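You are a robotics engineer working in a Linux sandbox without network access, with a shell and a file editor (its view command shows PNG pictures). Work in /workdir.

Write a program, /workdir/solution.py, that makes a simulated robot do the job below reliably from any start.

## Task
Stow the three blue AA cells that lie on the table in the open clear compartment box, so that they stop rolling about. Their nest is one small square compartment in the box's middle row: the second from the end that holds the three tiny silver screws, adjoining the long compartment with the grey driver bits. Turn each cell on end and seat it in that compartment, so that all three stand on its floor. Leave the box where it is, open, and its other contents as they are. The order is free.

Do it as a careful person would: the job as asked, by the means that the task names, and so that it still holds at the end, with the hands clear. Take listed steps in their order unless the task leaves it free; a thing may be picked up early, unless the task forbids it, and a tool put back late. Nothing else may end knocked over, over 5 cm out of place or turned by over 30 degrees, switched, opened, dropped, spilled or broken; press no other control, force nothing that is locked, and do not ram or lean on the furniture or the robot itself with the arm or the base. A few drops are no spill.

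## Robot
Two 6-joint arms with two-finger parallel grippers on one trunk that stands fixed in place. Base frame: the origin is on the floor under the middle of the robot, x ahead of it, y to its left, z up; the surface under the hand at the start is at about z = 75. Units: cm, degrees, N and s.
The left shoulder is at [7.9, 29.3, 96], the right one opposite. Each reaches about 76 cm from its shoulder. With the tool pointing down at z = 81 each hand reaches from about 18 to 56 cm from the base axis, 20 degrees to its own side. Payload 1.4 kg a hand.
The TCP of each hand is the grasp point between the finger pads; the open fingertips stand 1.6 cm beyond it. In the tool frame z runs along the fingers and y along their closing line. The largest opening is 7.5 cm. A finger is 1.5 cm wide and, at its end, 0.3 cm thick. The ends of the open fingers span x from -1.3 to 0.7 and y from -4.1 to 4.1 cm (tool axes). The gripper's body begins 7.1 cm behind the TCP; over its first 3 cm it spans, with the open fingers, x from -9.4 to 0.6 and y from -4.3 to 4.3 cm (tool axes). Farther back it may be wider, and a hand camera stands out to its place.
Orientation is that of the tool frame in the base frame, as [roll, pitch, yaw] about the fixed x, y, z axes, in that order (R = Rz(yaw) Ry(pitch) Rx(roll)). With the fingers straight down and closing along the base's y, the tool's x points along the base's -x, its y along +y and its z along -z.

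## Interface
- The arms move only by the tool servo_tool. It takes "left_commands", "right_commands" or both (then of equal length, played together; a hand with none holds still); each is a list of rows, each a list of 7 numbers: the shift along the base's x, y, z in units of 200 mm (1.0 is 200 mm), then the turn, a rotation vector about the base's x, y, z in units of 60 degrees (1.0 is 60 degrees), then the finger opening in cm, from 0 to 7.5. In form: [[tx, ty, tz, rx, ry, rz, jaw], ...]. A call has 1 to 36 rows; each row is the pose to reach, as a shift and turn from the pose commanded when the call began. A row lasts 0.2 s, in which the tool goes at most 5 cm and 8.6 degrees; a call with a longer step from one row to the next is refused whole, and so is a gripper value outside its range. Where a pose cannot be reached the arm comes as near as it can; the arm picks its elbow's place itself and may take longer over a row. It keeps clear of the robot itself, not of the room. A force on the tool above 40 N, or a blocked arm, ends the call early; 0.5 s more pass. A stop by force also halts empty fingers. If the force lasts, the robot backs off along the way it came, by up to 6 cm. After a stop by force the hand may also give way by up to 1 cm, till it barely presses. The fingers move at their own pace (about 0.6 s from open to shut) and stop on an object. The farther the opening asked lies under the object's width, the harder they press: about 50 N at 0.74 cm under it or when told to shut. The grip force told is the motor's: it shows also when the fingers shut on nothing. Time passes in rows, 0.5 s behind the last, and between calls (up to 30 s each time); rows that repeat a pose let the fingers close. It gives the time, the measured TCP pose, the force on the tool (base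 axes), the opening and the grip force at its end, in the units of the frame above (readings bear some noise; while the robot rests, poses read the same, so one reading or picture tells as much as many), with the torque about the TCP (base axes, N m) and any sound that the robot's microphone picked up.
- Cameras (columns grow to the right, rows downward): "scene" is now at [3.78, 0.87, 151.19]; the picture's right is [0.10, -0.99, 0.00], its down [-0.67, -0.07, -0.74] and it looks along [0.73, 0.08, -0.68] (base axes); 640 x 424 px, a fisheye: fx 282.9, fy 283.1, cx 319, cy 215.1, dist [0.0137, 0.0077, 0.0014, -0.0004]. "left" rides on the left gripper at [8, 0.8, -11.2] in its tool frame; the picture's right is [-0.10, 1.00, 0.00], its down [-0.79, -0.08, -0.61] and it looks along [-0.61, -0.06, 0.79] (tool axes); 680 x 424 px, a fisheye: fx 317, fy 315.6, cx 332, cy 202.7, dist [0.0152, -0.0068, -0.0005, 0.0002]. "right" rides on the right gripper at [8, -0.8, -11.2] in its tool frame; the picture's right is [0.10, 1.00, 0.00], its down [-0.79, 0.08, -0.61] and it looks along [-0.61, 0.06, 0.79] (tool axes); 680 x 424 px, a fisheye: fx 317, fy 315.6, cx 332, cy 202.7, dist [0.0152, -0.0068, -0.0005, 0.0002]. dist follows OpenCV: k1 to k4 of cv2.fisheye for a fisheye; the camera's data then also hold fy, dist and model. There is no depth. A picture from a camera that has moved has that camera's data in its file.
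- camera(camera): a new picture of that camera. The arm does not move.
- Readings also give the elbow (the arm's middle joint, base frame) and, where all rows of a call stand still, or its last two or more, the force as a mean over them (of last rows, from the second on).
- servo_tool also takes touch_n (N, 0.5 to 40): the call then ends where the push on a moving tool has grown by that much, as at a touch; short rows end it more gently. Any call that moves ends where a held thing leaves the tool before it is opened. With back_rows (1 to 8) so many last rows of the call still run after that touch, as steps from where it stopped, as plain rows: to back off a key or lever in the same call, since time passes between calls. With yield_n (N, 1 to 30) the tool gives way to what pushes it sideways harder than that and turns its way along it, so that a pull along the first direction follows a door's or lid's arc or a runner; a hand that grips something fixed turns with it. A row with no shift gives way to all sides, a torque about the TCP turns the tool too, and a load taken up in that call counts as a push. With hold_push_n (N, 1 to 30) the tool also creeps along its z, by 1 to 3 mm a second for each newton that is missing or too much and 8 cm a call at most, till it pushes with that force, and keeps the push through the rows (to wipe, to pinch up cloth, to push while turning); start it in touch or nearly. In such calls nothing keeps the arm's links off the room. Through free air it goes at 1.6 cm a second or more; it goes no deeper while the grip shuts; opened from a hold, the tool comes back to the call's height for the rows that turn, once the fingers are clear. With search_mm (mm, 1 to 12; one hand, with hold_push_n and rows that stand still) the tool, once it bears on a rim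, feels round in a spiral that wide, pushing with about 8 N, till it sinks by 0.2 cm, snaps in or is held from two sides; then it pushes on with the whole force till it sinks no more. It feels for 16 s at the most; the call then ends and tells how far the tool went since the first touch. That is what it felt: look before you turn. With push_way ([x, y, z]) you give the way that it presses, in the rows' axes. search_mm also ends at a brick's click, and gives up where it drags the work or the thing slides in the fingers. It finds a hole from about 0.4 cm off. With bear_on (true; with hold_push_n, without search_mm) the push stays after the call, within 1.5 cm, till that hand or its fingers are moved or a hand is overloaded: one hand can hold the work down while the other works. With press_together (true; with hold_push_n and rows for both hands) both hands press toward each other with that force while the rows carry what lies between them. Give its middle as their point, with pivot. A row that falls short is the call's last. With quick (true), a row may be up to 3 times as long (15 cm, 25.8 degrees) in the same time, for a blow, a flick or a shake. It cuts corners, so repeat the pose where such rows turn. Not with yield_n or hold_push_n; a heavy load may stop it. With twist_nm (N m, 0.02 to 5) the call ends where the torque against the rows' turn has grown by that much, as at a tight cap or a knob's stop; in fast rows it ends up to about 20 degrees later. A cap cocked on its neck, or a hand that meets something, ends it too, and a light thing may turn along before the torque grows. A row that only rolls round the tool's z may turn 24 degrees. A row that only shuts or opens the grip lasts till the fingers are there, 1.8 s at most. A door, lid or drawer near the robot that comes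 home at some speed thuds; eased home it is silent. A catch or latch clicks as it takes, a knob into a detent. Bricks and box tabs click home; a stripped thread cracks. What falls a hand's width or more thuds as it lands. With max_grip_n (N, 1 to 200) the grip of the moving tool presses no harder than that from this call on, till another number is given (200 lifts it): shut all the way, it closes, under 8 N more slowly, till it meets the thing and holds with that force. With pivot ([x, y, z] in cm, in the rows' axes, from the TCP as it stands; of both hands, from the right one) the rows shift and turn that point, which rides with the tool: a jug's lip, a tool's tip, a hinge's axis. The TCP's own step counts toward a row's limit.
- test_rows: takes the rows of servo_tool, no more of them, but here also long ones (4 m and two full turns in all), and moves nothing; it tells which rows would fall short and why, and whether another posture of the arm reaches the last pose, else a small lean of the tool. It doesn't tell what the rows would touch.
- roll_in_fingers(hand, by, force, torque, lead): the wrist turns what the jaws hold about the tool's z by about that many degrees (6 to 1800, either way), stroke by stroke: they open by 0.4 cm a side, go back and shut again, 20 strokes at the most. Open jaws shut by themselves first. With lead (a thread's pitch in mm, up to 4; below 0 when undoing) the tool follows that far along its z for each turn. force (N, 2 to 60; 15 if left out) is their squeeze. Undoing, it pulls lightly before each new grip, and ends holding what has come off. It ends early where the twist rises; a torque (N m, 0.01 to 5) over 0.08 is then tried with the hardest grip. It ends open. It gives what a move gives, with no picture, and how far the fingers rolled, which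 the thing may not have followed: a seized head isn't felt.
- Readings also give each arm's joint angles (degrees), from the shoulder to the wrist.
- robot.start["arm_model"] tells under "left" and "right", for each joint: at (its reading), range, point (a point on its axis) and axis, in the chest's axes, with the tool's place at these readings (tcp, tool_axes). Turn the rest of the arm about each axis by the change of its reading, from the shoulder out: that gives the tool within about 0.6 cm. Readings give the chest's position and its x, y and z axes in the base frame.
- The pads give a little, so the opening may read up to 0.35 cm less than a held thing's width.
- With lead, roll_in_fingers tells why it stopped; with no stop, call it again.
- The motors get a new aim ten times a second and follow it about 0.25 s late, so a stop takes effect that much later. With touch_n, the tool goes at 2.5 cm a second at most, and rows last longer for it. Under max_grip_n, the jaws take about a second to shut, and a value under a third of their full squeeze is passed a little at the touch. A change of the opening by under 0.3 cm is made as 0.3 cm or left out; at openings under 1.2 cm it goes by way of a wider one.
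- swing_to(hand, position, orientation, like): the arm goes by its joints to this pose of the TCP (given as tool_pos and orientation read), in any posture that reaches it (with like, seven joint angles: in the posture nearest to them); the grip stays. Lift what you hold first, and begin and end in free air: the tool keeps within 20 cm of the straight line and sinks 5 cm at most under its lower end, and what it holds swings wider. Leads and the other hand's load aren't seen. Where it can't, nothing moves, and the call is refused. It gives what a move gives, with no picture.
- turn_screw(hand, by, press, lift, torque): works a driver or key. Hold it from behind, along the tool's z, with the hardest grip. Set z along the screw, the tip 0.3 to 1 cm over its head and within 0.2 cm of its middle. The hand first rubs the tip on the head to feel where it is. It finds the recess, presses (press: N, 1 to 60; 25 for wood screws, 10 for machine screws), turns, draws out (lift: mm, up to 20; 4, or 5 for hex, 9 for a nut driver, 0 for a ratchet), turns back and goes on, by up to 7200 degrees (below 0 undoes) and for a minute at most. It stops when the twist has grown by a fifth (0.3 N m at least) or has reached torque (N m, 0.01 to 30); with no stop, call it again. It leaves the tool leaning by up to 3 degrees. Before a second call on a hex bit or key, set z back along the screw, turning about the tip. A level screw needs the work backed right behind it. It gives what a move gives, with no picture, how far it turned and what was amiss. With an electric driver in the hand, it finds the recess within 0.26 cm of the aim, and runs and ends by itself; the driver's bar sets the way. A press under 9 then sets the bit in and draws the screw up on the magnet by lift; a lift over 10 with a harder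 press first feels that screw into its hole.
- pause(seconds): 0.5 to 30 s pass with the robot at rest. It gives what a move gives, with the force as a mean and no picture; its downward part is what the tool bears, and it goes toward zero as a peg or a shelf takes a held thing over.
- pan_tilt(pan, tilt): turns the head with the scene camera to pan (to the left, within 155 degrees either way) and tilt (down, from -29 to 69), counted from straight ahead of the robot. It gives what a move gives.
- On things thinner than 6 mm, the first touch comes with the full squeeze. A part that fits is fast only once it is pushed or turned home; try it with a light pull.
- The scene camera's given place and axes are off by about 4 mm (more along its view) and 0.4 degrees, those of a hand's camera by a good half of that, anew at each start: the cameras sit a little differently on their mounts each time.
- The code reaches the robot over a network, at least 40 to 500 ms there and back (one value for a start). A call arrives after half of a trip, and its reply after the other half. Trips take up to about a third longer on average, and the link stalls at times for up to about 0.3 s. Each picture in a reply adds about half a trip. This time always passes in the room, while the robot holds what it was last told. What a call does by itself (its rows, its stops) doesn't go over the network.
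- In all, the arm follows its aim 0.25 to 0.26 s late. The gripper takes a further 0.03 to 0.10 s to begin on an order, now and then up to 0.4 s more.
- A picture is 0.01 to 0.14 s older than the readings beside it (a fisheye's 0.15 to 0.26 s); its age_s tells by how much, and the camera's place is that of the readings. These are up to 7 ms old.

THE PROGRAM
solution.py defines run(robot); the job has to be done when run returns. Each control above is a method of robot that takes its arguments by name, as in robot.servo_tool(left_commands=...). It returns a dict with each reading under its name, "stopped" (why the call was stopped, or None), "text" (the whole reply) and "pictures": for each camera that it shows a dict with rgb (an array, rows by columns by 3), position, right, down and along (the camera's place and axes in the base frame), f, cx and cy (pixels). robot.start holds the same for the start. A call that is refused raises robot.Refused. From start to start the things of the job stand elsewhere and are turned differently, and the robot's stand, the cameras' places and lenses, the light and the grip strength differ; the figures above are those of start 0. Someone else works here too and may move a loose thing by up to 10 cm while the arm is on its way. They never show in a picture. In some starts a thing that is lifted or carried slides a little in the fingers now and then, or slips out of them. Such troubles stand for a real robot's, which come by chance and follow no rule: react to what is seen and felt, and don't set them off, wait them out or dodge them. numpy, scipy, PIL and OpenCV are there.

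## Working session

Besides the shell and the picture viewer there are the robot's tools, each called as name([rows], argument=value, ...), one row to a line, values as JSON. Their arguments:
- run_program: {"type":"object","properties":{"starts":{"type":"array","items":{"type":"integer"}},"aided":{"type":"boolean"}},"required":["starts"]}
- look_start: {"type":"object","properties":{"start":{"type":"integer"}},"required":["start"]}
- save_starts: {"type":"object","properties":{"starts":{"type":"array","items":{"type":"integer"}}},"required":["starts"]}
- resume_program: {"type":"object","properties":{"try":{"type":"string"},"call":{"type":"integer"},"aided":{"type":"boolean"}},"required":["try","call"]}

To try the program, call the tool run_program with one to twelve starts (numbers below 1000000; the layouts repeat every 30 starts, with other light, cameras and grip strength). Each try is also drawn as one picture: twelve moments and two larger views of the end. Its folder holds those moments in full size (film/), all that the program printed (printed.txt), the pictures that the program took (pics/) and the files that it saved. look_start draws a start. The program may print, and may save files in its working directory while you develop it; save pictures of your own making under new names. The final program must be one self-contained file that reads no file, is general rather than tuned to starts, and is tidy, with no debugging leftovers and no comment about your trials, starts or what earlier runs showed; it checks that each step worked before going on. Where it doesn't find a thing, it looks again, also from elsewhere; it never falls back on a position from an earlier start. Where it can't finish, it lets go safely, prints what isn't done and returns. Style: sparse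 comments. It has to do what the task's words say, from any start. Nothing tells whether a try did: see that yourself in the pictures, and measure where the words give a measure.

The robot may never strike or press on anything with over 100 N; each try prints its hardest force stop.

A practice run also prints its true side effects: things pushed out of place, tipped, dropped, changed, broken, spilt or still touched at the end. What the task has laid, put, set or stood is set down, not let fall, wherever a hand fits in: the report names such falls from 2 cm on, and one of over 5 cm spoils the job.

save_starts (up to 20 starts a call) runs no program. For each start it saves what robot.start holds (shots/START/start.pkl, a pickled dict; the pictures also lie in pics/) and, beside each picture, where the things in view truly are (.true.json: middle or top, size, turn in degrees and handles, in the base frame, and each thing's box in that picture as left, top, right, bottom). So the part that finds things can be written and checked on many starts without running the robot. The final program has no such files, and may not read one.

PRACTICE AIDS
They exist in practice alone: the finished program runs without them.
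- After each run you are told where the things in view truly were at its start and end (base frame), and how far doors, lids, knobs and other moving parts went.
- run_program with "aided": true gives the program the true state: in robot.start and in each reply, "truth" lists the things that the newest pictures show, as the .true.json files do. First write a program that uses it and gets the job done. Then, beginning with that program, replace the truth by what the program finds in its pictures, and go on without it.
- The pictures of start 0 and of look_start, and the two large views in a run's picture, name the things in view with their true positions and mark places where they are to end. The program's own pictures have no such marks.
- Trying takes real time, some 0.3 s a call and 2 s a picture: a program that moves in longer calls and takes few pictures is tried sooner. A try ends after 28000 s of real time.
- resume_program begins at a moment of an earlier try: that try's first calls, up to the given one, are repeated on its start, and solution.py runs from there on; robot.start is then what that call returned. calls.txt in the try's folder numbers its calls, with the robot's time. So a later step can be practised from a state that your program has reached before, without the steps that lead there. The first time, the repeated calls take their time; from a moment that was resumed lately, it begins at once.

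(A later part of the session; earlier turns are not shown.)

```bash
cd /workdir; ls; wc -l src/*; cat build.sh; cat src/a_vision.py
```

```text
build.sh
cal.py
clean.py
kin.py
mont.py
pics
runs
shots
solution.py
src
start0
summ.py
t1.py
t10.py
t11.py
t12.py
t13.py
t14.py
t15.py
t16.py
t2.py
t3.py
t4.py
t5.py
t6.py
t7.py
t8.py
t9.py
vis0.py
vis1.py
vis2.py
  364 src/a_vision.py
  243 src/b_arm.py
  453 src/c_task.py
   75 src/z_debug.py
 1135 total
#!/bin/bash
cd /workdir; cat src/a_vision.py src/b_arm.py src/c_task.py > clean.py
if [ "$1" = clean ]; then cp clean.py solution.py; else cat clean.py src/z_debug.py > solution.py; fi
python3 -c "import solution"
"""Stand three AA cells in one compartment of a clear box.

A lying cell is brought round if need be, taken aslant, turned on end and stood on the table.
The right hand then takes it by its top and seats it. Both arms are calibrated on the box's rims.
"""
import cv2
import numpy as np
from scipy.optimize import least_squares
from scipy.spatial.transform import Rotation as Rot

UP = np.array([0.0, 0.0, 1.0])
TABLE = 75.0

# Cell: radius, half length, and the blue stretch along its axis (the plus end is positive).
RADIUS, HALF, BLUE = 0.71, 2.5, (-2.38, 1.38)

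# Box frame: origin under its middle, x towards the hinge, heights as in the base frame.
RIM, DIVIDER, FLOOR = 78.9, 78.64, 75.2
BOX_HALF = np.array([9.1, 13.2])
NEST, NEST_HALF = np.array([1.2, -6.52]), np.array([2.04, 2.1])


def rot(degrees):
    return Rot.from_rotvec(degrees, degrees=True).as_matrix()


def turn(R):
    return Rot.from_matrix(R).as_rotvec(degrees=True)


def unit(v):
    return v / np.linalg.norm(v, axis=-1, keepdims=True)


def heading(yaw):
    return np.array([np.cos(np.radians(yaw)), np.sin(np.radians(yaw)), 0.0])


def bearing(v):
    return np.degrees(np.arctan2(v[1], v[0]))


def wrap(angle):
    return (angle + 180) % 360 - 180


def level(p, z):
    return np.array([p[0], p[1], z], float)


def apart(a, b):
    return np.hypot(a[0] - b[0], a[1] - b[1])


def sample(image, uv):
    return cv2.remap(image, uv[..., 0].astype(np.float32), uv[..., 1].astype(np.float32), cv2.INTER_LINEAR)


class View:
    """A fisheye picture with its camera's place p and axes R."""

    def __init__(self, picture):
        self.rgb = np.asarray(picture['rgb'], np.float32)
        self.p = np.array(picture['position'], float)
        self.R = Rot.from_matrix(np.array([picture[k] for k in ('right', 'down', 'along')]).T).as_matrix()
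        self.f = np.array([picture['f'], picture['fy']])
        self.c = np.array([picture['cx'], picture['cy']])
        self.k = np.r_[np.array(picture['dist'])[::-1], 1]
        self.size = np.array(self.rgb.shape[1::-1])
        self.gray = self.rgb.mean(2)
        bright = self.gray > np.percentile(self.gray, 75)
        self.white = np.median(self.rgb[bright], axis=0)
        r, _, b = np.moveaxis(cv2.GaussianBlur(self.rgb / self.white, (0, 0), 0.6), 2, 0)
        self.blue = np.clip(((b - r) / (b + r + 0.25) - 0.1) / 0.2, 0, 1).astype(np.float32)

    def project(self, points, p=None, R=None):
        X = (points - (self.p if p is None else p)) @ (self.R if R is None else R)
        r = np.hypot(X[..., 0], X[..., 1]) + 1e-9
        t = np.arctan2(r, X[..., 2])
        return X[..., :2] * (t * np.polyval(self.k, t * t) / r)[..., None] * self.f + self.c

    def rays(self, uv):
        m = (np.asarray(uv, float) - self.c) / self.f
        t = r = np.linalg.norm(m, axis=-1, keepdims=True) + 1e-9
        for _ in range(4):
            t = r / np.polyval(self.k, t * t)
        return np.concatenate([m * np.sin(t) / r, np.cos(t)], -1) @ self.R.T

    def ground(self, uv, z):
        d = self.rays(uv)
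        return self.p + d * (z - self.p[2]) / np.minimum(d[..., 2:], -1e-3)

    def inside(self, uv):
        return ((uv > 2) & (uv < self.size - 3)).all(-1)

    def curvature(self, sigma):
        """Second derivatives of the log brightness, blanked round dark things."""
        g = cv2.GaussianBlur(np.log(self.gray + 8), (0, 0), sigma)
        H = np.dstack([cv2.Sobel(g, -1, 2, 0, ksize=1), cv2.Sobel(g, -1, 1, 1, ksize=1) / 2,
                       cv2.Sobel(g, -1, 0, 2, ksize=1)])
        lit = cv2.GaussianBlur(self.gray, (0, 0), 1) > 0.42 * self.white.mean()
        return H * cv2.erode(lit.astype(np.uint8), np.ones((7, 7), np.uint8))[..., None] * sigma ** 2


def ridge(H, uv, normal):
    h, a, b = sample(H, uv), normal[..., 0], normal[..., 1]
    return -(h[..., 0] * a * a + h[..., 1] * a * b + h[..., 2] * b * b)


class Box:
    def __init__(self, x, y, yaw):
        self.p, self.yaw, self.R = np.array([x, y, 0.0]), yaw, rot(UP * yaw)

    def world(self, points):
        return np.asarray(points, float) @ self.R.T + self.p

    def local(self, points):
        return (np.asarray(points, float) - self.p) @ self.R

    def gap(self, points):
        """Level distance from the walls, negative inside."""
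        d = np.abs(self.local(points)[..., :2]) - BOX_HALF
        return np.linalg.norm(np.maximum(d, 0), axis=-1) + np.minimum(d.max(-1), 0)

    def rims(self):
        """Points and directions along the top edges of walls and dividers."""
        rows = [(x, y, RIM if x < -8 else DIVIDER, 0, 1, 0)
                for x in (-8.43, -0.917, 3.317, 6.776) for y in np.arange(-12.8, 13, 0.4)]
        rows += [(x, y, DIVIDER, 1, 0, 0) for y in 4.347 * np.arange(-2, 3) for x in np.arange(-8.1, 6.7, 0.4)]
        rows += [(x, y, RIM, 1, 0, 0) for y in (-13.11, 13.11) for x in np.arange(-8.1, 9, 0.4)]
        rows = np.array(rows)
        return self.world(rows[:, :3]), rows[:, 3:] @ self.R.T


def across(view, points, directions, p=None, R=None):
    uv = view.project(points, p, R)
    t = unit(view.project(points + 0.05 * directions, p, R) - uv)
    return uv, np.stack([-t[..., 1], t[..., 0]], -1)


def find_box(view):
    """Search the table for a grey rectangle with a grid, cables at its back and hardware at its front."""
    step = 0.25
    x, y = np.meshgrid(np.arange(-14, 14.1, step), np.arange(-17, 17.1, step), indexing='ij')
    shade = 0.16 * ((x > -10.7) & (x < 8.7) & (abs(y) < 13.2))
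    shade += 0.25 * ((abs(x - 6.3) < 1.1) & (y > -12.5) & (y < 7.6)) + 0.13 * ((abs(x + 7.4) < 1.1) & (abs(y - 2.3) < 9.6))
    shade -= 0.12 * ((abs(x + 0.8) < 7.6) & (abs(y) < 9) & (abs((y + 2.17) % 4.347 - 2.17) < 0.2))
    axis = np.arange(-45, 45, step)
    grid = np.stack(np.meshgrid(axis, axis, DIVIDER, indexing='ij'), -1)[:, :, 0]

    def band_pass(image, valid):
        image, valid = (image * valid).astype(np.float32), valid.astype(np.float32)
        mean = cv2.GaussianBlur(image, (0, 0), 14) / (cv2.GaussianBlur(valid, (0, 0), 14) + 1e-3)
        return cv2.GaussianBlur(np.clip(image - mean, -0.25, 0.15) * valid, (0, 0), 1)

    pattern = band_pass(-shade, np.ones_like(shade))
    pattern -= pattern.mean()

    def best_at(yaw):
        frame = Box(60, 0, yaw)
        top = sample(view.gray, view.project(frame.world(grid))) / view.white.mean()
        dark = cv2.morphologyEx((top < 0.5).astype(np.uint8), cv2.MORPH_OPEN, np.ones((11, 11)))
        top = band_pass(np.log(top + 0.02), 1 - cv2.dilate(dark, np.ones((9, 9))))
        score = cv2.matchTemplate(top, pattern, cv2.TM_CCOEFF_NORMED) * np.sqrt(
            np.clip(cv2.matchTemplate(top, pattern, cv2.TM_CCORR) / (pattern ** 2).sum(), 0, 0.7) / 0.7)
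        at = np.array(np.unravel_index(score.argmax(), score.shape)) * step - [31, 28]
        return score.max(), *frame.world([*at, 0])[:2], yaw

    rough = max(best_at(yaw) for yaw in range(-42, 43, 3))[-1]
    score, *pose = max(best_at(rough + d) for d in np.arange(-2, 2.1, 0.5))
    return Box(*pose), score


def pixel_jacobian(view, points, p, R):
    uv = view.project(points, p, R)
    return np.stack([view.project(points, p + e[:3], rot(e[3:]) @ R) - uv for e in np.eye(6) * 1e-3], -1) * 1e3


def locate_camera(view, box, cov):
    """Fit the camera's pose to the box's rims, within cov of the view's own. Returns score, p, R, information."""
    points, directions = box.rims()
    uv, normal = across(view, points, directions)
    seen = np.flatnonzero(view.inside(uv))[::2]
    if len(seen) < 30:
        return 0.0, view.p, view.R, None
    fine, coarse = view.curvature(1.3), view.curvature(2.0)
    uv, normal, root = uv[seen], normal[seen], np.linalg.cholesky(cov)
    J = pixel_jacobian(view, points[seen], view.p, view.R) @ root
    _, gain, axes = np.linalg.svd(np.einsum('pi,pij->pj', normal, J) / np.sqrt(len(seen)), full_matrices=False)

    def merit(Z):
        moved = uv + (Z @ J.reshape(-1, 6).T).reshape(len(Z), -1, 2)
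        return np.clip(ridge(coarse, moved, normal), -0.01, 0.03).sum(1) - 0.02 * (Z ** 2).sum(1)

    rng = np.random.default_rng(0)
    Z = rng.normal(size=(int(np.clip(300 * gain[0], 600, 12000)), 6)) * 1.2
    value = merit(Z)
    for step, keep in ((2.5, 200), (2, 100), (1.5, 60), (1.2, 40), (1, 30), (0.7, 30)):
        Z = Z[np.argsort(-value)[:keep]]
        trial = Z[:, None] + (rng.normal(size=(keep, 30, 6)) * np.minimum(step / gain / 1.5, 0.7)) @ axes
        trial[:, 0] = Z
        values = merit(trial.reshape(-1, 6)).reshape(keep, -1)
        Z, value = trial[np.arange(keep), values.argmax(1)], values.max(1)
    seeds = []
    for z in Z[np.argsort(-value)]:
        if all(np.linalg.norm(gain * (axes @ (z - other))) > 2.5 for other in seeds):
            seeds.append(z)

    def refine(x):
        p, R, prior = view.p + x[:3], rot(x[3:]) @ view.R, 0.3 * np.linalg.inv(cov)
        for width in (5, 4, 3, 2, 2):
            uv, normal = across(view, points, directions, p, R)
            s = np.arange(-width, width + 0.01, 0.25)
            profile = ridge(fine, uv[:, None] + s[:, None] * normal[:, None], normal[:, None])
            j = (profile * np.exp(-0.5 * (s / width) ** 2)).argmax(1)
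            peak = profile[np.arange(len(j)), j]
            weight = trust = np.clip(peak / 0.03, 0, 1) * (peak > 0.006) * (np.abs(s[j]) < width)
            A = np.einsum('pi,pij->pj', normal, pixel_jacobian(view, points, p, R))
            for _ in range(4):
                N = A.T @ (A * weight[:, None])
                x = np.linalg.solve(N + prior, A.T @ (weight * s[j]) + prior @ np.r_[view.p - p, turn(view.R @ R.T)])
                weight = trust / (1 + ((s[j] - A @ x) / (0.4 * width)) ** 2) ** 2
            p, R = p + x[:3], rot(x[3:]) @ R
        uv, normal = across(view, points, directions, p, R)
        return np.clip(ridge(fine, uv[None], normal), -0.01, 0.04).sum(), p, R, N / 0.3 ** 2

    fits = [refine(root @ z) for z in seeds[:4]]
    _, p, R, _ = max(fits, key=lambda fit: fit[0])
    if cov[1, 1] > 0.5:
        fits += [refine(np.r_[p - view.p + side * box.R[:, 1], turn(R @ view.R.T)]) for side in (-4.347, 4.347)]
    return max(fits, key=lambda fit: fit[0])


def fingertip(view, guess):
    """Pixel of a dark fingertip that points up the picture, near the guess."""
    u, v = np.round(guess).astype(int)
    patch = cv2.resize(view.gray[v - 25:v + 45, u - 30:u + 30], None, fx=4, fy=4, interpolation=cv2.INTER_CUBIC)
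    dark, light = np.percentile(patch[-60:], 25), np.median(patch[:100])
    mask = cv2.morphologyEx((patch < 0.55 * dark + 0.45 * light).astype(np.uint8), cv2.MORPH_OPEN, np.ones((5, 5)))
    labels = cv2.connectedComponents(mask)[1]
    if light < 2 * dark or not labels[-1].any():
        return np.array([np.nan, np.nan])
    rows, cols = np.nonzero(labels == np.bincount(labels[-1][labels[-1] > 0]).argmax())
    return np.array([cols[rows < rows.min() + 20].mean(), rows.min() - 0.5]) / 4 - 0.375 + [u - 30, v - 25]


class Cell:
    """Middle p, axis a towards the plus end, and how badly the picture fitted."""

    def __init__(self, p, a=UP, misfit=0.0):
        self.p, self.a, self.misfit, self.evidence = np.array(p, float), unit(np.array(a, float)), misfit, 0.0

    @property
    def lean(self):
        return np.degrees(np.arccos(min(1, abs(self.a[2]))))

    @property
    def foot(self):
        return self.p - HALF * self.a * np.sign(self.a[2])

    def spine(self):
        return self.p + np.linspace(-2, 2, 5)[:, None] * self.a


def blue_blobs(view, distance):
    """Pixels of each blue patch that could be part of a cell at about that distance."""
    scale = view.f[0] / distance
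    mask = (view.blue > 0.5).astype(np.uint8)
    mask = cv2.morphologyEx(mask, cv2.MORPH_OPEN, np.ones((int(0.15 * scale) | 1,) * 2))
    mask = cv2.morphologyEx(mask, cv2.MORPH_CLOSE, np.ones((int(1.1 * scale) | 1,) * 2))
    count, labels, stats, _ = cv2.connectedComponentsWithStats(mask)
    return [np.argwhere(labels == i)[:, ::-1] for i in range(1, count) if 0.6 < stats[i, 4] / scale ** 2 < 20]


def render(view, rays, cells, shrink=0.0):
    """Soft masks along the given rays: the cells' blue, the zone of their print, their whole outline."""
    blue = printed = outline = np.zeros(len(rays))
    for cell in sorted(cells, key=lambda c: -np.linalg.norm(c.p - view.p)):
        offset = view.p - cell.p
        pixel = np.linalg.norm(offset) / view.f[0]
        cos, side = rays @ cell.a, np.cross(rays, cell.a)
        sin = np.linalg.norm(side, axis=1) + 1e-6
        miss = np.abs(side @ offset) / sin
        closest = (offset @ cell.a - (rays @ offset) * cos) / sin ** 2
        chord = cos / sin * np.sqrt(np.maximum(RADIUS ** 2 - miss ** 2, 0))

        def soft(*margins):
            return np.prod([0.5 + 0.5 * np.tanh(m / pixel - shrink) for m in margins], axis=0)

        hit = closest - chord
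        whole = soft(RADIUS - miss, (HALF + np.abs(chord) - np.abs(closest)) * sin)
        blue = blue * (1 - whole) + soft(RADIUS - miss, (hit - BLUE[0]) * sin, (BLUE[1] - hit) * sin)
        printed = printed * (1 - whole) + soft(RADIUS + 0.15 - miss, (0.9 - abs(hit + 0.2)) * sin)
        outline = np.maximum(outline, whole)
    return blue, printed, outline


def window(view, cells, margin):
    uv = view.project(np.vstack([cell.spine() for cell in cells]))
    reach = (RADIUS + margin) * view.f[0] / np.linalg.norm(cells[0].p - view.p)
    low = np.clip(uv.min(0) - reach, 0, view.size - 2).astype(int)
    high = np.clip(uv.max(0) + reach, low + 2, view.size).astype(int)
    uv = np.stack(np.meshgrid(np.arange(low[0], high[0]), np.arange(low[1], high[1])), -1).reshape(-1, 2)
    return uv[:, 1], uv[:, 0], view.rays(uv)


def fit_cells(view, build, spread, margin=1.2):
    """Fit cells = build(x) to the blue of the picture; x is expected within spread of zero."""
    first = build(np.zeros(len(spread)))
    rows, cols, rays = window(view, first, margin)
    size = int(0.3 * view.f[0] / np.linalg.norm(first[0].p - view.p)) | 1
    seen = cv2.morphologyEx(view.blue, cv2.MORPH_CLOSE, np.ones((size, size)))[rows, cols]

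    def mismatch(z):
        blue, printed, _ = render(view, rays, build(z[:-1] * spread), SHRINK + 0.3 * z[-1])
        return np.where(blue > seen, 1 - printed, 1) * (blue - seen)

    def residual(z):
        error = mismatch(z)
        return np.r_[error / np.sqrt(1 + (error / 0.7) ** 2), 0.7 * z]

    z = least_squares(residual, np.zeros(len(spread) + 1), method='lm', max_nfev=40 * len(spread), ftol=1e-4).x
    cells, error = build(z[:-1] * spread), np.abs(mismatch(z))
    for cell in cells:
        near = render(view, rays, [cell], -6)[2]
        cell.misfit = (near * error).sum() / ((near * seen).sum() + 1)
        cell.shrink = SHRINK + 0.3 * z[-1]
    return cells


SHRINK = 0.7


def band_evidence(view, cell):
    """Positive if the silver band shows at the cell's plus end rather than at the other."""
    other = Cell(cell.p + sum(BLUE) * cell.a, -cell.a)
    rows, cols, rays = window(view, [cell, other], 1.0)
    g = np.log(view.gray + 20)
    texture = np.abs(cv2.GaussianBlur(g, (0, 0), 0.9) - cv2.GaussianBlur(g, (0, 0), 2.0))[rows, cols]
    energy = []
    for one, two in ((cell, other), (other, cell)):
        only = render(view, rays, [one], -1)[2] * (1 - render(view, rays, [two], -5)[2])
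        energy.append((only * texture).sum() / (only.sum() + 1e-6) + 1e-3)
    return np.log(energy[0] / energy[1]), other


def read_cell(view, blob):
    """The cell, lying or standing on the table, that best explains a blue patch."""
    spot = view.ground(blob, TABLE + RADIUS)
    middle = spot.mean(0)
    yaw = bearing(np.linalg.svd(spot[:, :2] - middle[:2], full_matrices=False)[2][0])
    lying = Cell(middle - sum(BLUE) / 2 * heading(yaw), heading(yaw))
    for _ in range(2):
        first = lying
        lying = fit_cells(view, lambda x: [Cell(level(first.p, middle[2]) + x[:3], rot(UP * x[3]) @ first.a)],
                          np.array([1, 1, 0.4, 20]))[0]
        evidence, flipped = band_evidence(view, lying)
        if evidence > 0:
            break
        flipped.misfit, flipped.shrink, lying = lying.misfit, lying.shrink, flipped
    lying.evidence = abs(evidence)
    middle = level(view.ground(blob, TABLE + HALF + sum(BLUE) / 2).mean(0), TABLE + HALF)
    standing = fit_cells(view, lambda x: [Cell(middle + x)], np.array([1, 1, 0.4]))[0]
    return min(lying, standing, key=lambda cell: cell.misfit + 0.05 * abs(cell.p[2] - TABLE - max(RADIUS, HALF * cell.a[2])))
```

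```bash
cd /workdir; cat src/b_arm.py
```

```text
class Trouble(Exception):
    """A step did not work out."""


def tool(yaw, tilt):
    """Hand axes: jaws close level, fingers lean forward along yaw by tilt, the camera is behind."""
    return Rot.from_euler('ZY', [yaw, 180 - tilt], degrees=True).as_matrix()


def spread_about(lever, cm, degrees):
    """Covariance of a camera pose that is unsure by a shift and by a turn about a point at -lever."""
    M = np.eye(6)
    M[:3, 3:] = np.radians(np.cross(np.eye(3), lever).T)
    return M @ np.diag([cm ** 2] * 3 + [degrees ** 2] * 3) @ M.T


TIP = np.array([0.6, 0.0, 1.6])
JOINTS = [0, 1, 3, 4, 5, 6]
WIDE = 7.5

# Per joint, in degrees: backlash, error not worth a correction, and lead needed against friction.
PLAY = np.array([0.17, 0, 0, 0.04, 0.09, 0.03])
SLACK = np.array([0.04, 0.06, 0.08, 0.1, 0.15, 0.25])
LEAD_UP = np.array([0.2, 0.55, 0.3, 0.15, 0.4, 0.35]) + PLAY
LEAD_DOWN = np.array([0.2, 0.8, 0.3, 0.25, 0.35, 0.3]) + PLAY

# Error model: joint offsets, joint sag, base shift, base turn, camera turn.
ERROR_MEAN = np.r_[np.zeros(6), 0, 0.2, 0.7, 1.3, 1.3, 0, np.zeros(9)]
ERROR_SPREAD = np.r_[1.5, 2, 2, 3.5, 3.5, 3.5, 0.01, 0.5, 0.5, 0.6, 0.8, 0.01, 1.5, 1.5, 0.8, 0.4, 1.2, 1.2, [0.25] * 3]


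class Arm:
    def __init__(self, robot, name):
        self.robot, self.name, self.side = robot, name, 1 if name == 'left' else -1
        start = robot.start
        model, chest, origin = start['arm_model'][name], np.array(start['chest axes']).T, start['chest position']
        self.zero, self.limits = np.array(model['at'])[JOINTS], np.array(model['range'])[JOINTS]
        self.points = np.array(model['point'])[JOINTS] @ chest.T + origin
        self.axes = unit(np.array(model['axis'])[JOINTS] @ chest.T)
        self.tcp = chest @ model['tcp'] + origin, Rot.from_matrix(chest @ np.array(model['tool_axes']).T).as_matrix()
        self.shoulder = self.points[0]
        self.error, self.fixes, self.tips = ERROR_MEAN.copy(), [], []
        self.motor, self.play, self.command, self.jaw = self.zero, np.zeros(6), self.zero, WIDE
        self.read(start)
        view, (p, R) = View(start['pictures'][name]), self.chain(self.motor)[:2]
        self.mount, self.mount_R = (view.p - p) @ R, R.T @ view.R
        self.mount_shift = np.zeros(3)

    def chain(self, q):
        """Nominal TCP pose, joint axes and joint points."""
        R, t, axes, points = np.eye(3), np.zeros(3), np.zeros((6, 3)), np.zeros((6, 3))
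        for i, step in enumerate(rot(self.axes * (q - self.zero)[:, None])):
            axes[i], points[i] = R @ self.axes[i], R @ self.points[i] + t
            t, R = t + R @ (self.points[i] - step @ self.points[i]), R @ step
        return R @ self.tcp[0] + t, R @ self.tcp[1], axes, points

    def load(self, q):
        p, _, axes, points = self.chain(q)
        return (np.cross((points[5] + p) / 2 - points, -UP) * axes).sum(1) / 40

    def pose(self, q=None):
        """The TCP's true pose as far as the error model knows it."""
        q = (self.q if q is None else q) + self.error[:6]
        p, R = self.chain(q + self.error[6:12] * self.load(q))[:2]
        base = rot(self.error[15:18])
        return self.shoulder + self.error[12:15] + base @ (p - self.shoulder), base @ R

    def camera_pose(self, q):
        p, R = self.pose(q)
        skew = rot(self.error[18:])
        return p + R @ (TIP + skew @ (self.mount + self.mount_shift - TIP)), R @ skew @ self.mount_R

    def solve(self, p, R, seed=None, margin=2.5):
        """Joint angles for a true pose, or None."""
        base = rot(self.error[15:18])
        p, R = self.shoulder + (p - self.shoulder - self.error[12:15]) @ base, base.T @ R
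        q = (self.zero if seed is None else seed) + self.error[:6]
        for _ in range(30):
            at, axes_now, axes, points = self.chain(q)
            miss = np.r_[p - at, np.radians(20 * turn(R @ axes_now.T))]
            if np.linalg.norm(miss) < 0.005:
                q = q - self.error[6:12] * self.load(q - self.error[6:12] * self.load(q)) - self.error[:6]
                free = min((q - self.limits[:, 0]).min(), (self.limits[:, 1] - q).min(), q[2] - 18)
                return q if free > margin else None
            J = np.vstack([np.cross(axes, at - points).T, 20 * axes.T])
            step = np.degrees(np.linalg.solve(J.T @ J + 0.3 * np.eye(6), J.T @ miss))
            q = np.clip(q + step * min(1, 25 / np.abs(step).max()), self.limits[:, 0] - 8, self.limits[:, 1] + 8)
        return None

    def read(self, reply):
        """Take over the readings; the finer pose reading sharpens the rounded joint angles."""
        q = np.array(reply[self.name + '_joint angles'])[JOINTS]
        p, R, axes, points = self.chain(q)
        told = Rot.from_euler('xyz', reply[self.name + '_orientation'], degrees=True).as_matrix()
        A = np.vstack([np.radians(np.cross(axes, p - points).T) * 7, axes.T, np.eye(6)])
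        q = q + np.linalg.lstsq(A, np.r_[(reply[self.name + '_tool_pos'] - p) * 7, turn(told @ R.T), np.zeros(6)], rcond=None)[0]
        self.play = np.clip(self.play - (q - self.motor), -PLAY, PLAY)
        self.motor, self.q, self.opening = q, q + self.play, reply[self.name + '_opening']

    def send(self, commands):
        for first in range(0, len(commands), 36):
            batch, (p0, R0) = commands[first:first + 36], self.chain(self.command)[:2]
            poses = [self.chain(q)[:2] for q in batch]
            rows = [np.r_[(p - p0) / 20, turn(R @ R0.T) / 60, self.jaw].tolist() for p, R in poses]
            reply = self.robot.servo_tool(**{self.name + '_commands': rows})
            self.read(reply)
            self.command = batch[-1]
            if reply['stopped'] or np.abs(self.command - self.motor).max() > 8:
                self.command = self.motor
                raise Trouble(f"{self.name} arm stopped: {reply['stopped'] or 'fell short'}")

    def follow(self, path, rest=0):
        """Run through joint poses, leading each joint by its friction."""
        at, command, commands = self.q, self.command, []
        for q in path:
            step = q - at
            command = np.where(step > SLACK, np.maximum(q + LEAD_UP, command + 0.6 * step),
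                               np.where(step < -SLACK, np.minimum(q - LEAD_DOWN, command + 0.6 * step), command))
            at = np.where(np.abs(step) > SLACK, q, at)
            commands.append(command)
        self.send(commands + commands[-1:] * rest)

    def settle(self, q, within, tries=3):
        for _ in range(tries):
            if np.linalg.norm(self.pose()[0] - self.pose(q)[0]) < within:
                break
            self.follow([q])

    def line(self, p, R, step=2.5, start=None):
        """Joint poses along a straight line, or None."""
        q = self.q if start is None else start
        (p0, R0), path = self.pose(q), []
        angle = turn(R @ R0.T)
        count = int(max(np.linalg.norm(p - p0) / step, np.linalg.norm(angle) / min(2 * step, 5))) + 1
        for t in np.arange(1, count + 1) / count:
            q = self.solve(p0 + t * (p - p0), rot(t * angle) @ R0, q, margin=1)
            if q is None:
                return None
            path.append(q)
        return path

    def sweep(self, start, end):
        """Joint poses along a joint-space line."""
        probes = [self.chain(start + t * (end - start))[:2] for t in np.linspace(0, 1, 9)]
        pace = max(max(np.linalg.norm(a[0] - b[0]) / 3.2, np.linalg.norm(turn(a[1] @ b[1].T)) / 6.3)
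                   for a, b in zip(probes, probes[1:]))
        count = int(8 * pace) + 1
        return [start + (end - start) * (i + 1) / count for i in range(count)]

    def move(self, p, R, step=2.5, within=None):
        path = self.line(p, R, step)
        if path is None:
            raise Trouble(f'{self.name} arm cannot reach {np.round(p, 1)}')
        self.follow(path)
        if within:
            self.settle(path[-1], within)

    def rise(self, height, step=1.5):
        """Go up, and also inwards where the reach ends."""
        p, R = self.pose()
        for inwards in (0, 0.3, 0.8, 1.5):
            path = self.line(p + height * (UP + inwards * unit(level(self.shoulder - p, 0))), R, step)
            if path:
                return self.follow(path)
        raise Trouble(f'{self.name} arm cannot rise')

    def touch_down(self, p, R):
        """Lower to about p until the hand is held up, then take the pressure off."""
        self.move(p + 0.5 * UP, R, step=0.5, within=0.12)
        self.move(p + 0.1 * UP, R, step=0.25)
        for depth in np.arange(0.15, 1.5, 0.25):
            self.move(p - depth * UP, R, step=1.0)
            if self.pose()[0][2] - p[2] + depth > 0.3:
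                return self.send([self.motor + (LEAD_UP - LEAD_DOWN) / 2])
        raise Trouble('nothing was felt under the cell')

    def grip(self, opening):
        self.jaw = opening
        self.send([self.command] * 2)

    def holding(self):
        return self.jaw == 0 and 1.0 < self.opening < 1.7

    def swing(self, q):
        """Go by the joints; this also makes the commanded pose known again."""
        p, R = self.chain(q)[:2]
        self.read(self.robot.swing_to(hand=self.name, position=p.tolist(), like=np.insert(q, 2, 0).tolist(),
                                      orientation=Rot.from_matrix(R).as_euler('xyz', degrees=True).tolist()))
        self.command = q

    def look(self):
        """A hand picture with the camera's pose as the error model has it."""
        view = View(self.robot.camera(camera=self.name)['pictures'][self.name])
        R = view.R @ self.mount_R.T
        p, (p0, R0, axes, points) = view.p - R @ self.mount, self.chain(self.motor)
        J = np.vstack([np.radians(np.cross(axes, p0 - points).T) * 7, axes.T, 0.3 * np.eye(6)])
        view.q = self.q + np.linalg.lstsq(J, np.r_[(p - p0) * 7, turn(R @ R0.T), np.zeros(6)], rcond=None)[0]
        view.p, view.R = self.camera_pose(view.q)
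        return view

    def note_fingertips(self, view):
        """Place the camera on the hand by where it sees the open fingertips."""
        view.p, view.R = self.mount, self.mount_R
        tips = TIP + np.outer([-1, 1], [0, self.opening / 2 + 0.11, 0])
        off_ray = [np.eye(3) - np.outer(d, d) for d in view.rays([fingertip(view, uv) for uv in view.project(tips)])]
        A, b = np.vstack(off_ray), np.concatenate([M @ (tip - self.mount) for M, tip in zip(off_ray, tips)])
        if np.isfinite(A).all():
            shift = np.linalg.lstsq(A, b, rcond=None)[0]
            if np.linalg.norm(A @ shift - b) < 0.06 and np.linalg.norm(shift) < 1.3:
                self.tips.append(shift)
                self.mount_shift = np.median(self.tips, axis=0)
        view.p, view.R = self.camera_pose(view.q)

    def sight(self, view, box, cm, degrees):
        """The camera's pose as the box's rims give it: (q, p, R, information, score)."""
        view.p, view.R = self.camera_pose(view.q)
        score, p, R, information = locate_camera(view, box, spread_about(view.p - self.pose(view.q)[0], cm, degrees))
        return view.q, p, R, information, score

    def calibrate(self, trust_last=False):
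        """Fit the error model to all fixes; the last one may be made to hold exactly."""
        for doubt in (30, 10, 4, 2.5, 2.5) if not trust_last else (2.5, 2.5):
            N, b = np.diag(ERROR_SPREAD ** -2), (ERROR_MEAN - self.error) / ERROR_SPREAD ** 2
            for fix in self.fixes:
                q, p, R, information, _ = fix
                at, axes_now = self.camera_pose(q)
                tcp, hand, axes, points = self.chain(q + self.error[:6])

                def turning(directions, about):
                    return np.vstack([np.radians(np.cross(directions, at - about).T), directions.T])

                joints = turning(axes, points)
                J = np.hstack([joints, joints * self.load(q + self.error[:6]), np.eye(6, 3),
                               turning(np.eye(3), self.shoulder), turning(hand.T, tcp + hand @ TIP)])
                exact = trust_last and fix is self.fixes[-1]
                noise = np.diag([0.07 ** 2] * 3 + [0.15 ** 2] * 3) * (0.01 if exact else 1)
                W = np.linalg.inv(np.linalg.inv(information + 1e-3 * np.eye(6)) + noise)
                miss = np.r_[p - at, turn(R @ axes_now.T)]
                W = W if exact else W / (1 + miss @ W @ miss / (6 * doubt ** 2)) ** 2
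                N, b = N + J.T @ W @ J, b + J.T @ W @ miss
            self.error = self.error + np.linalg.solve(N, b)
```

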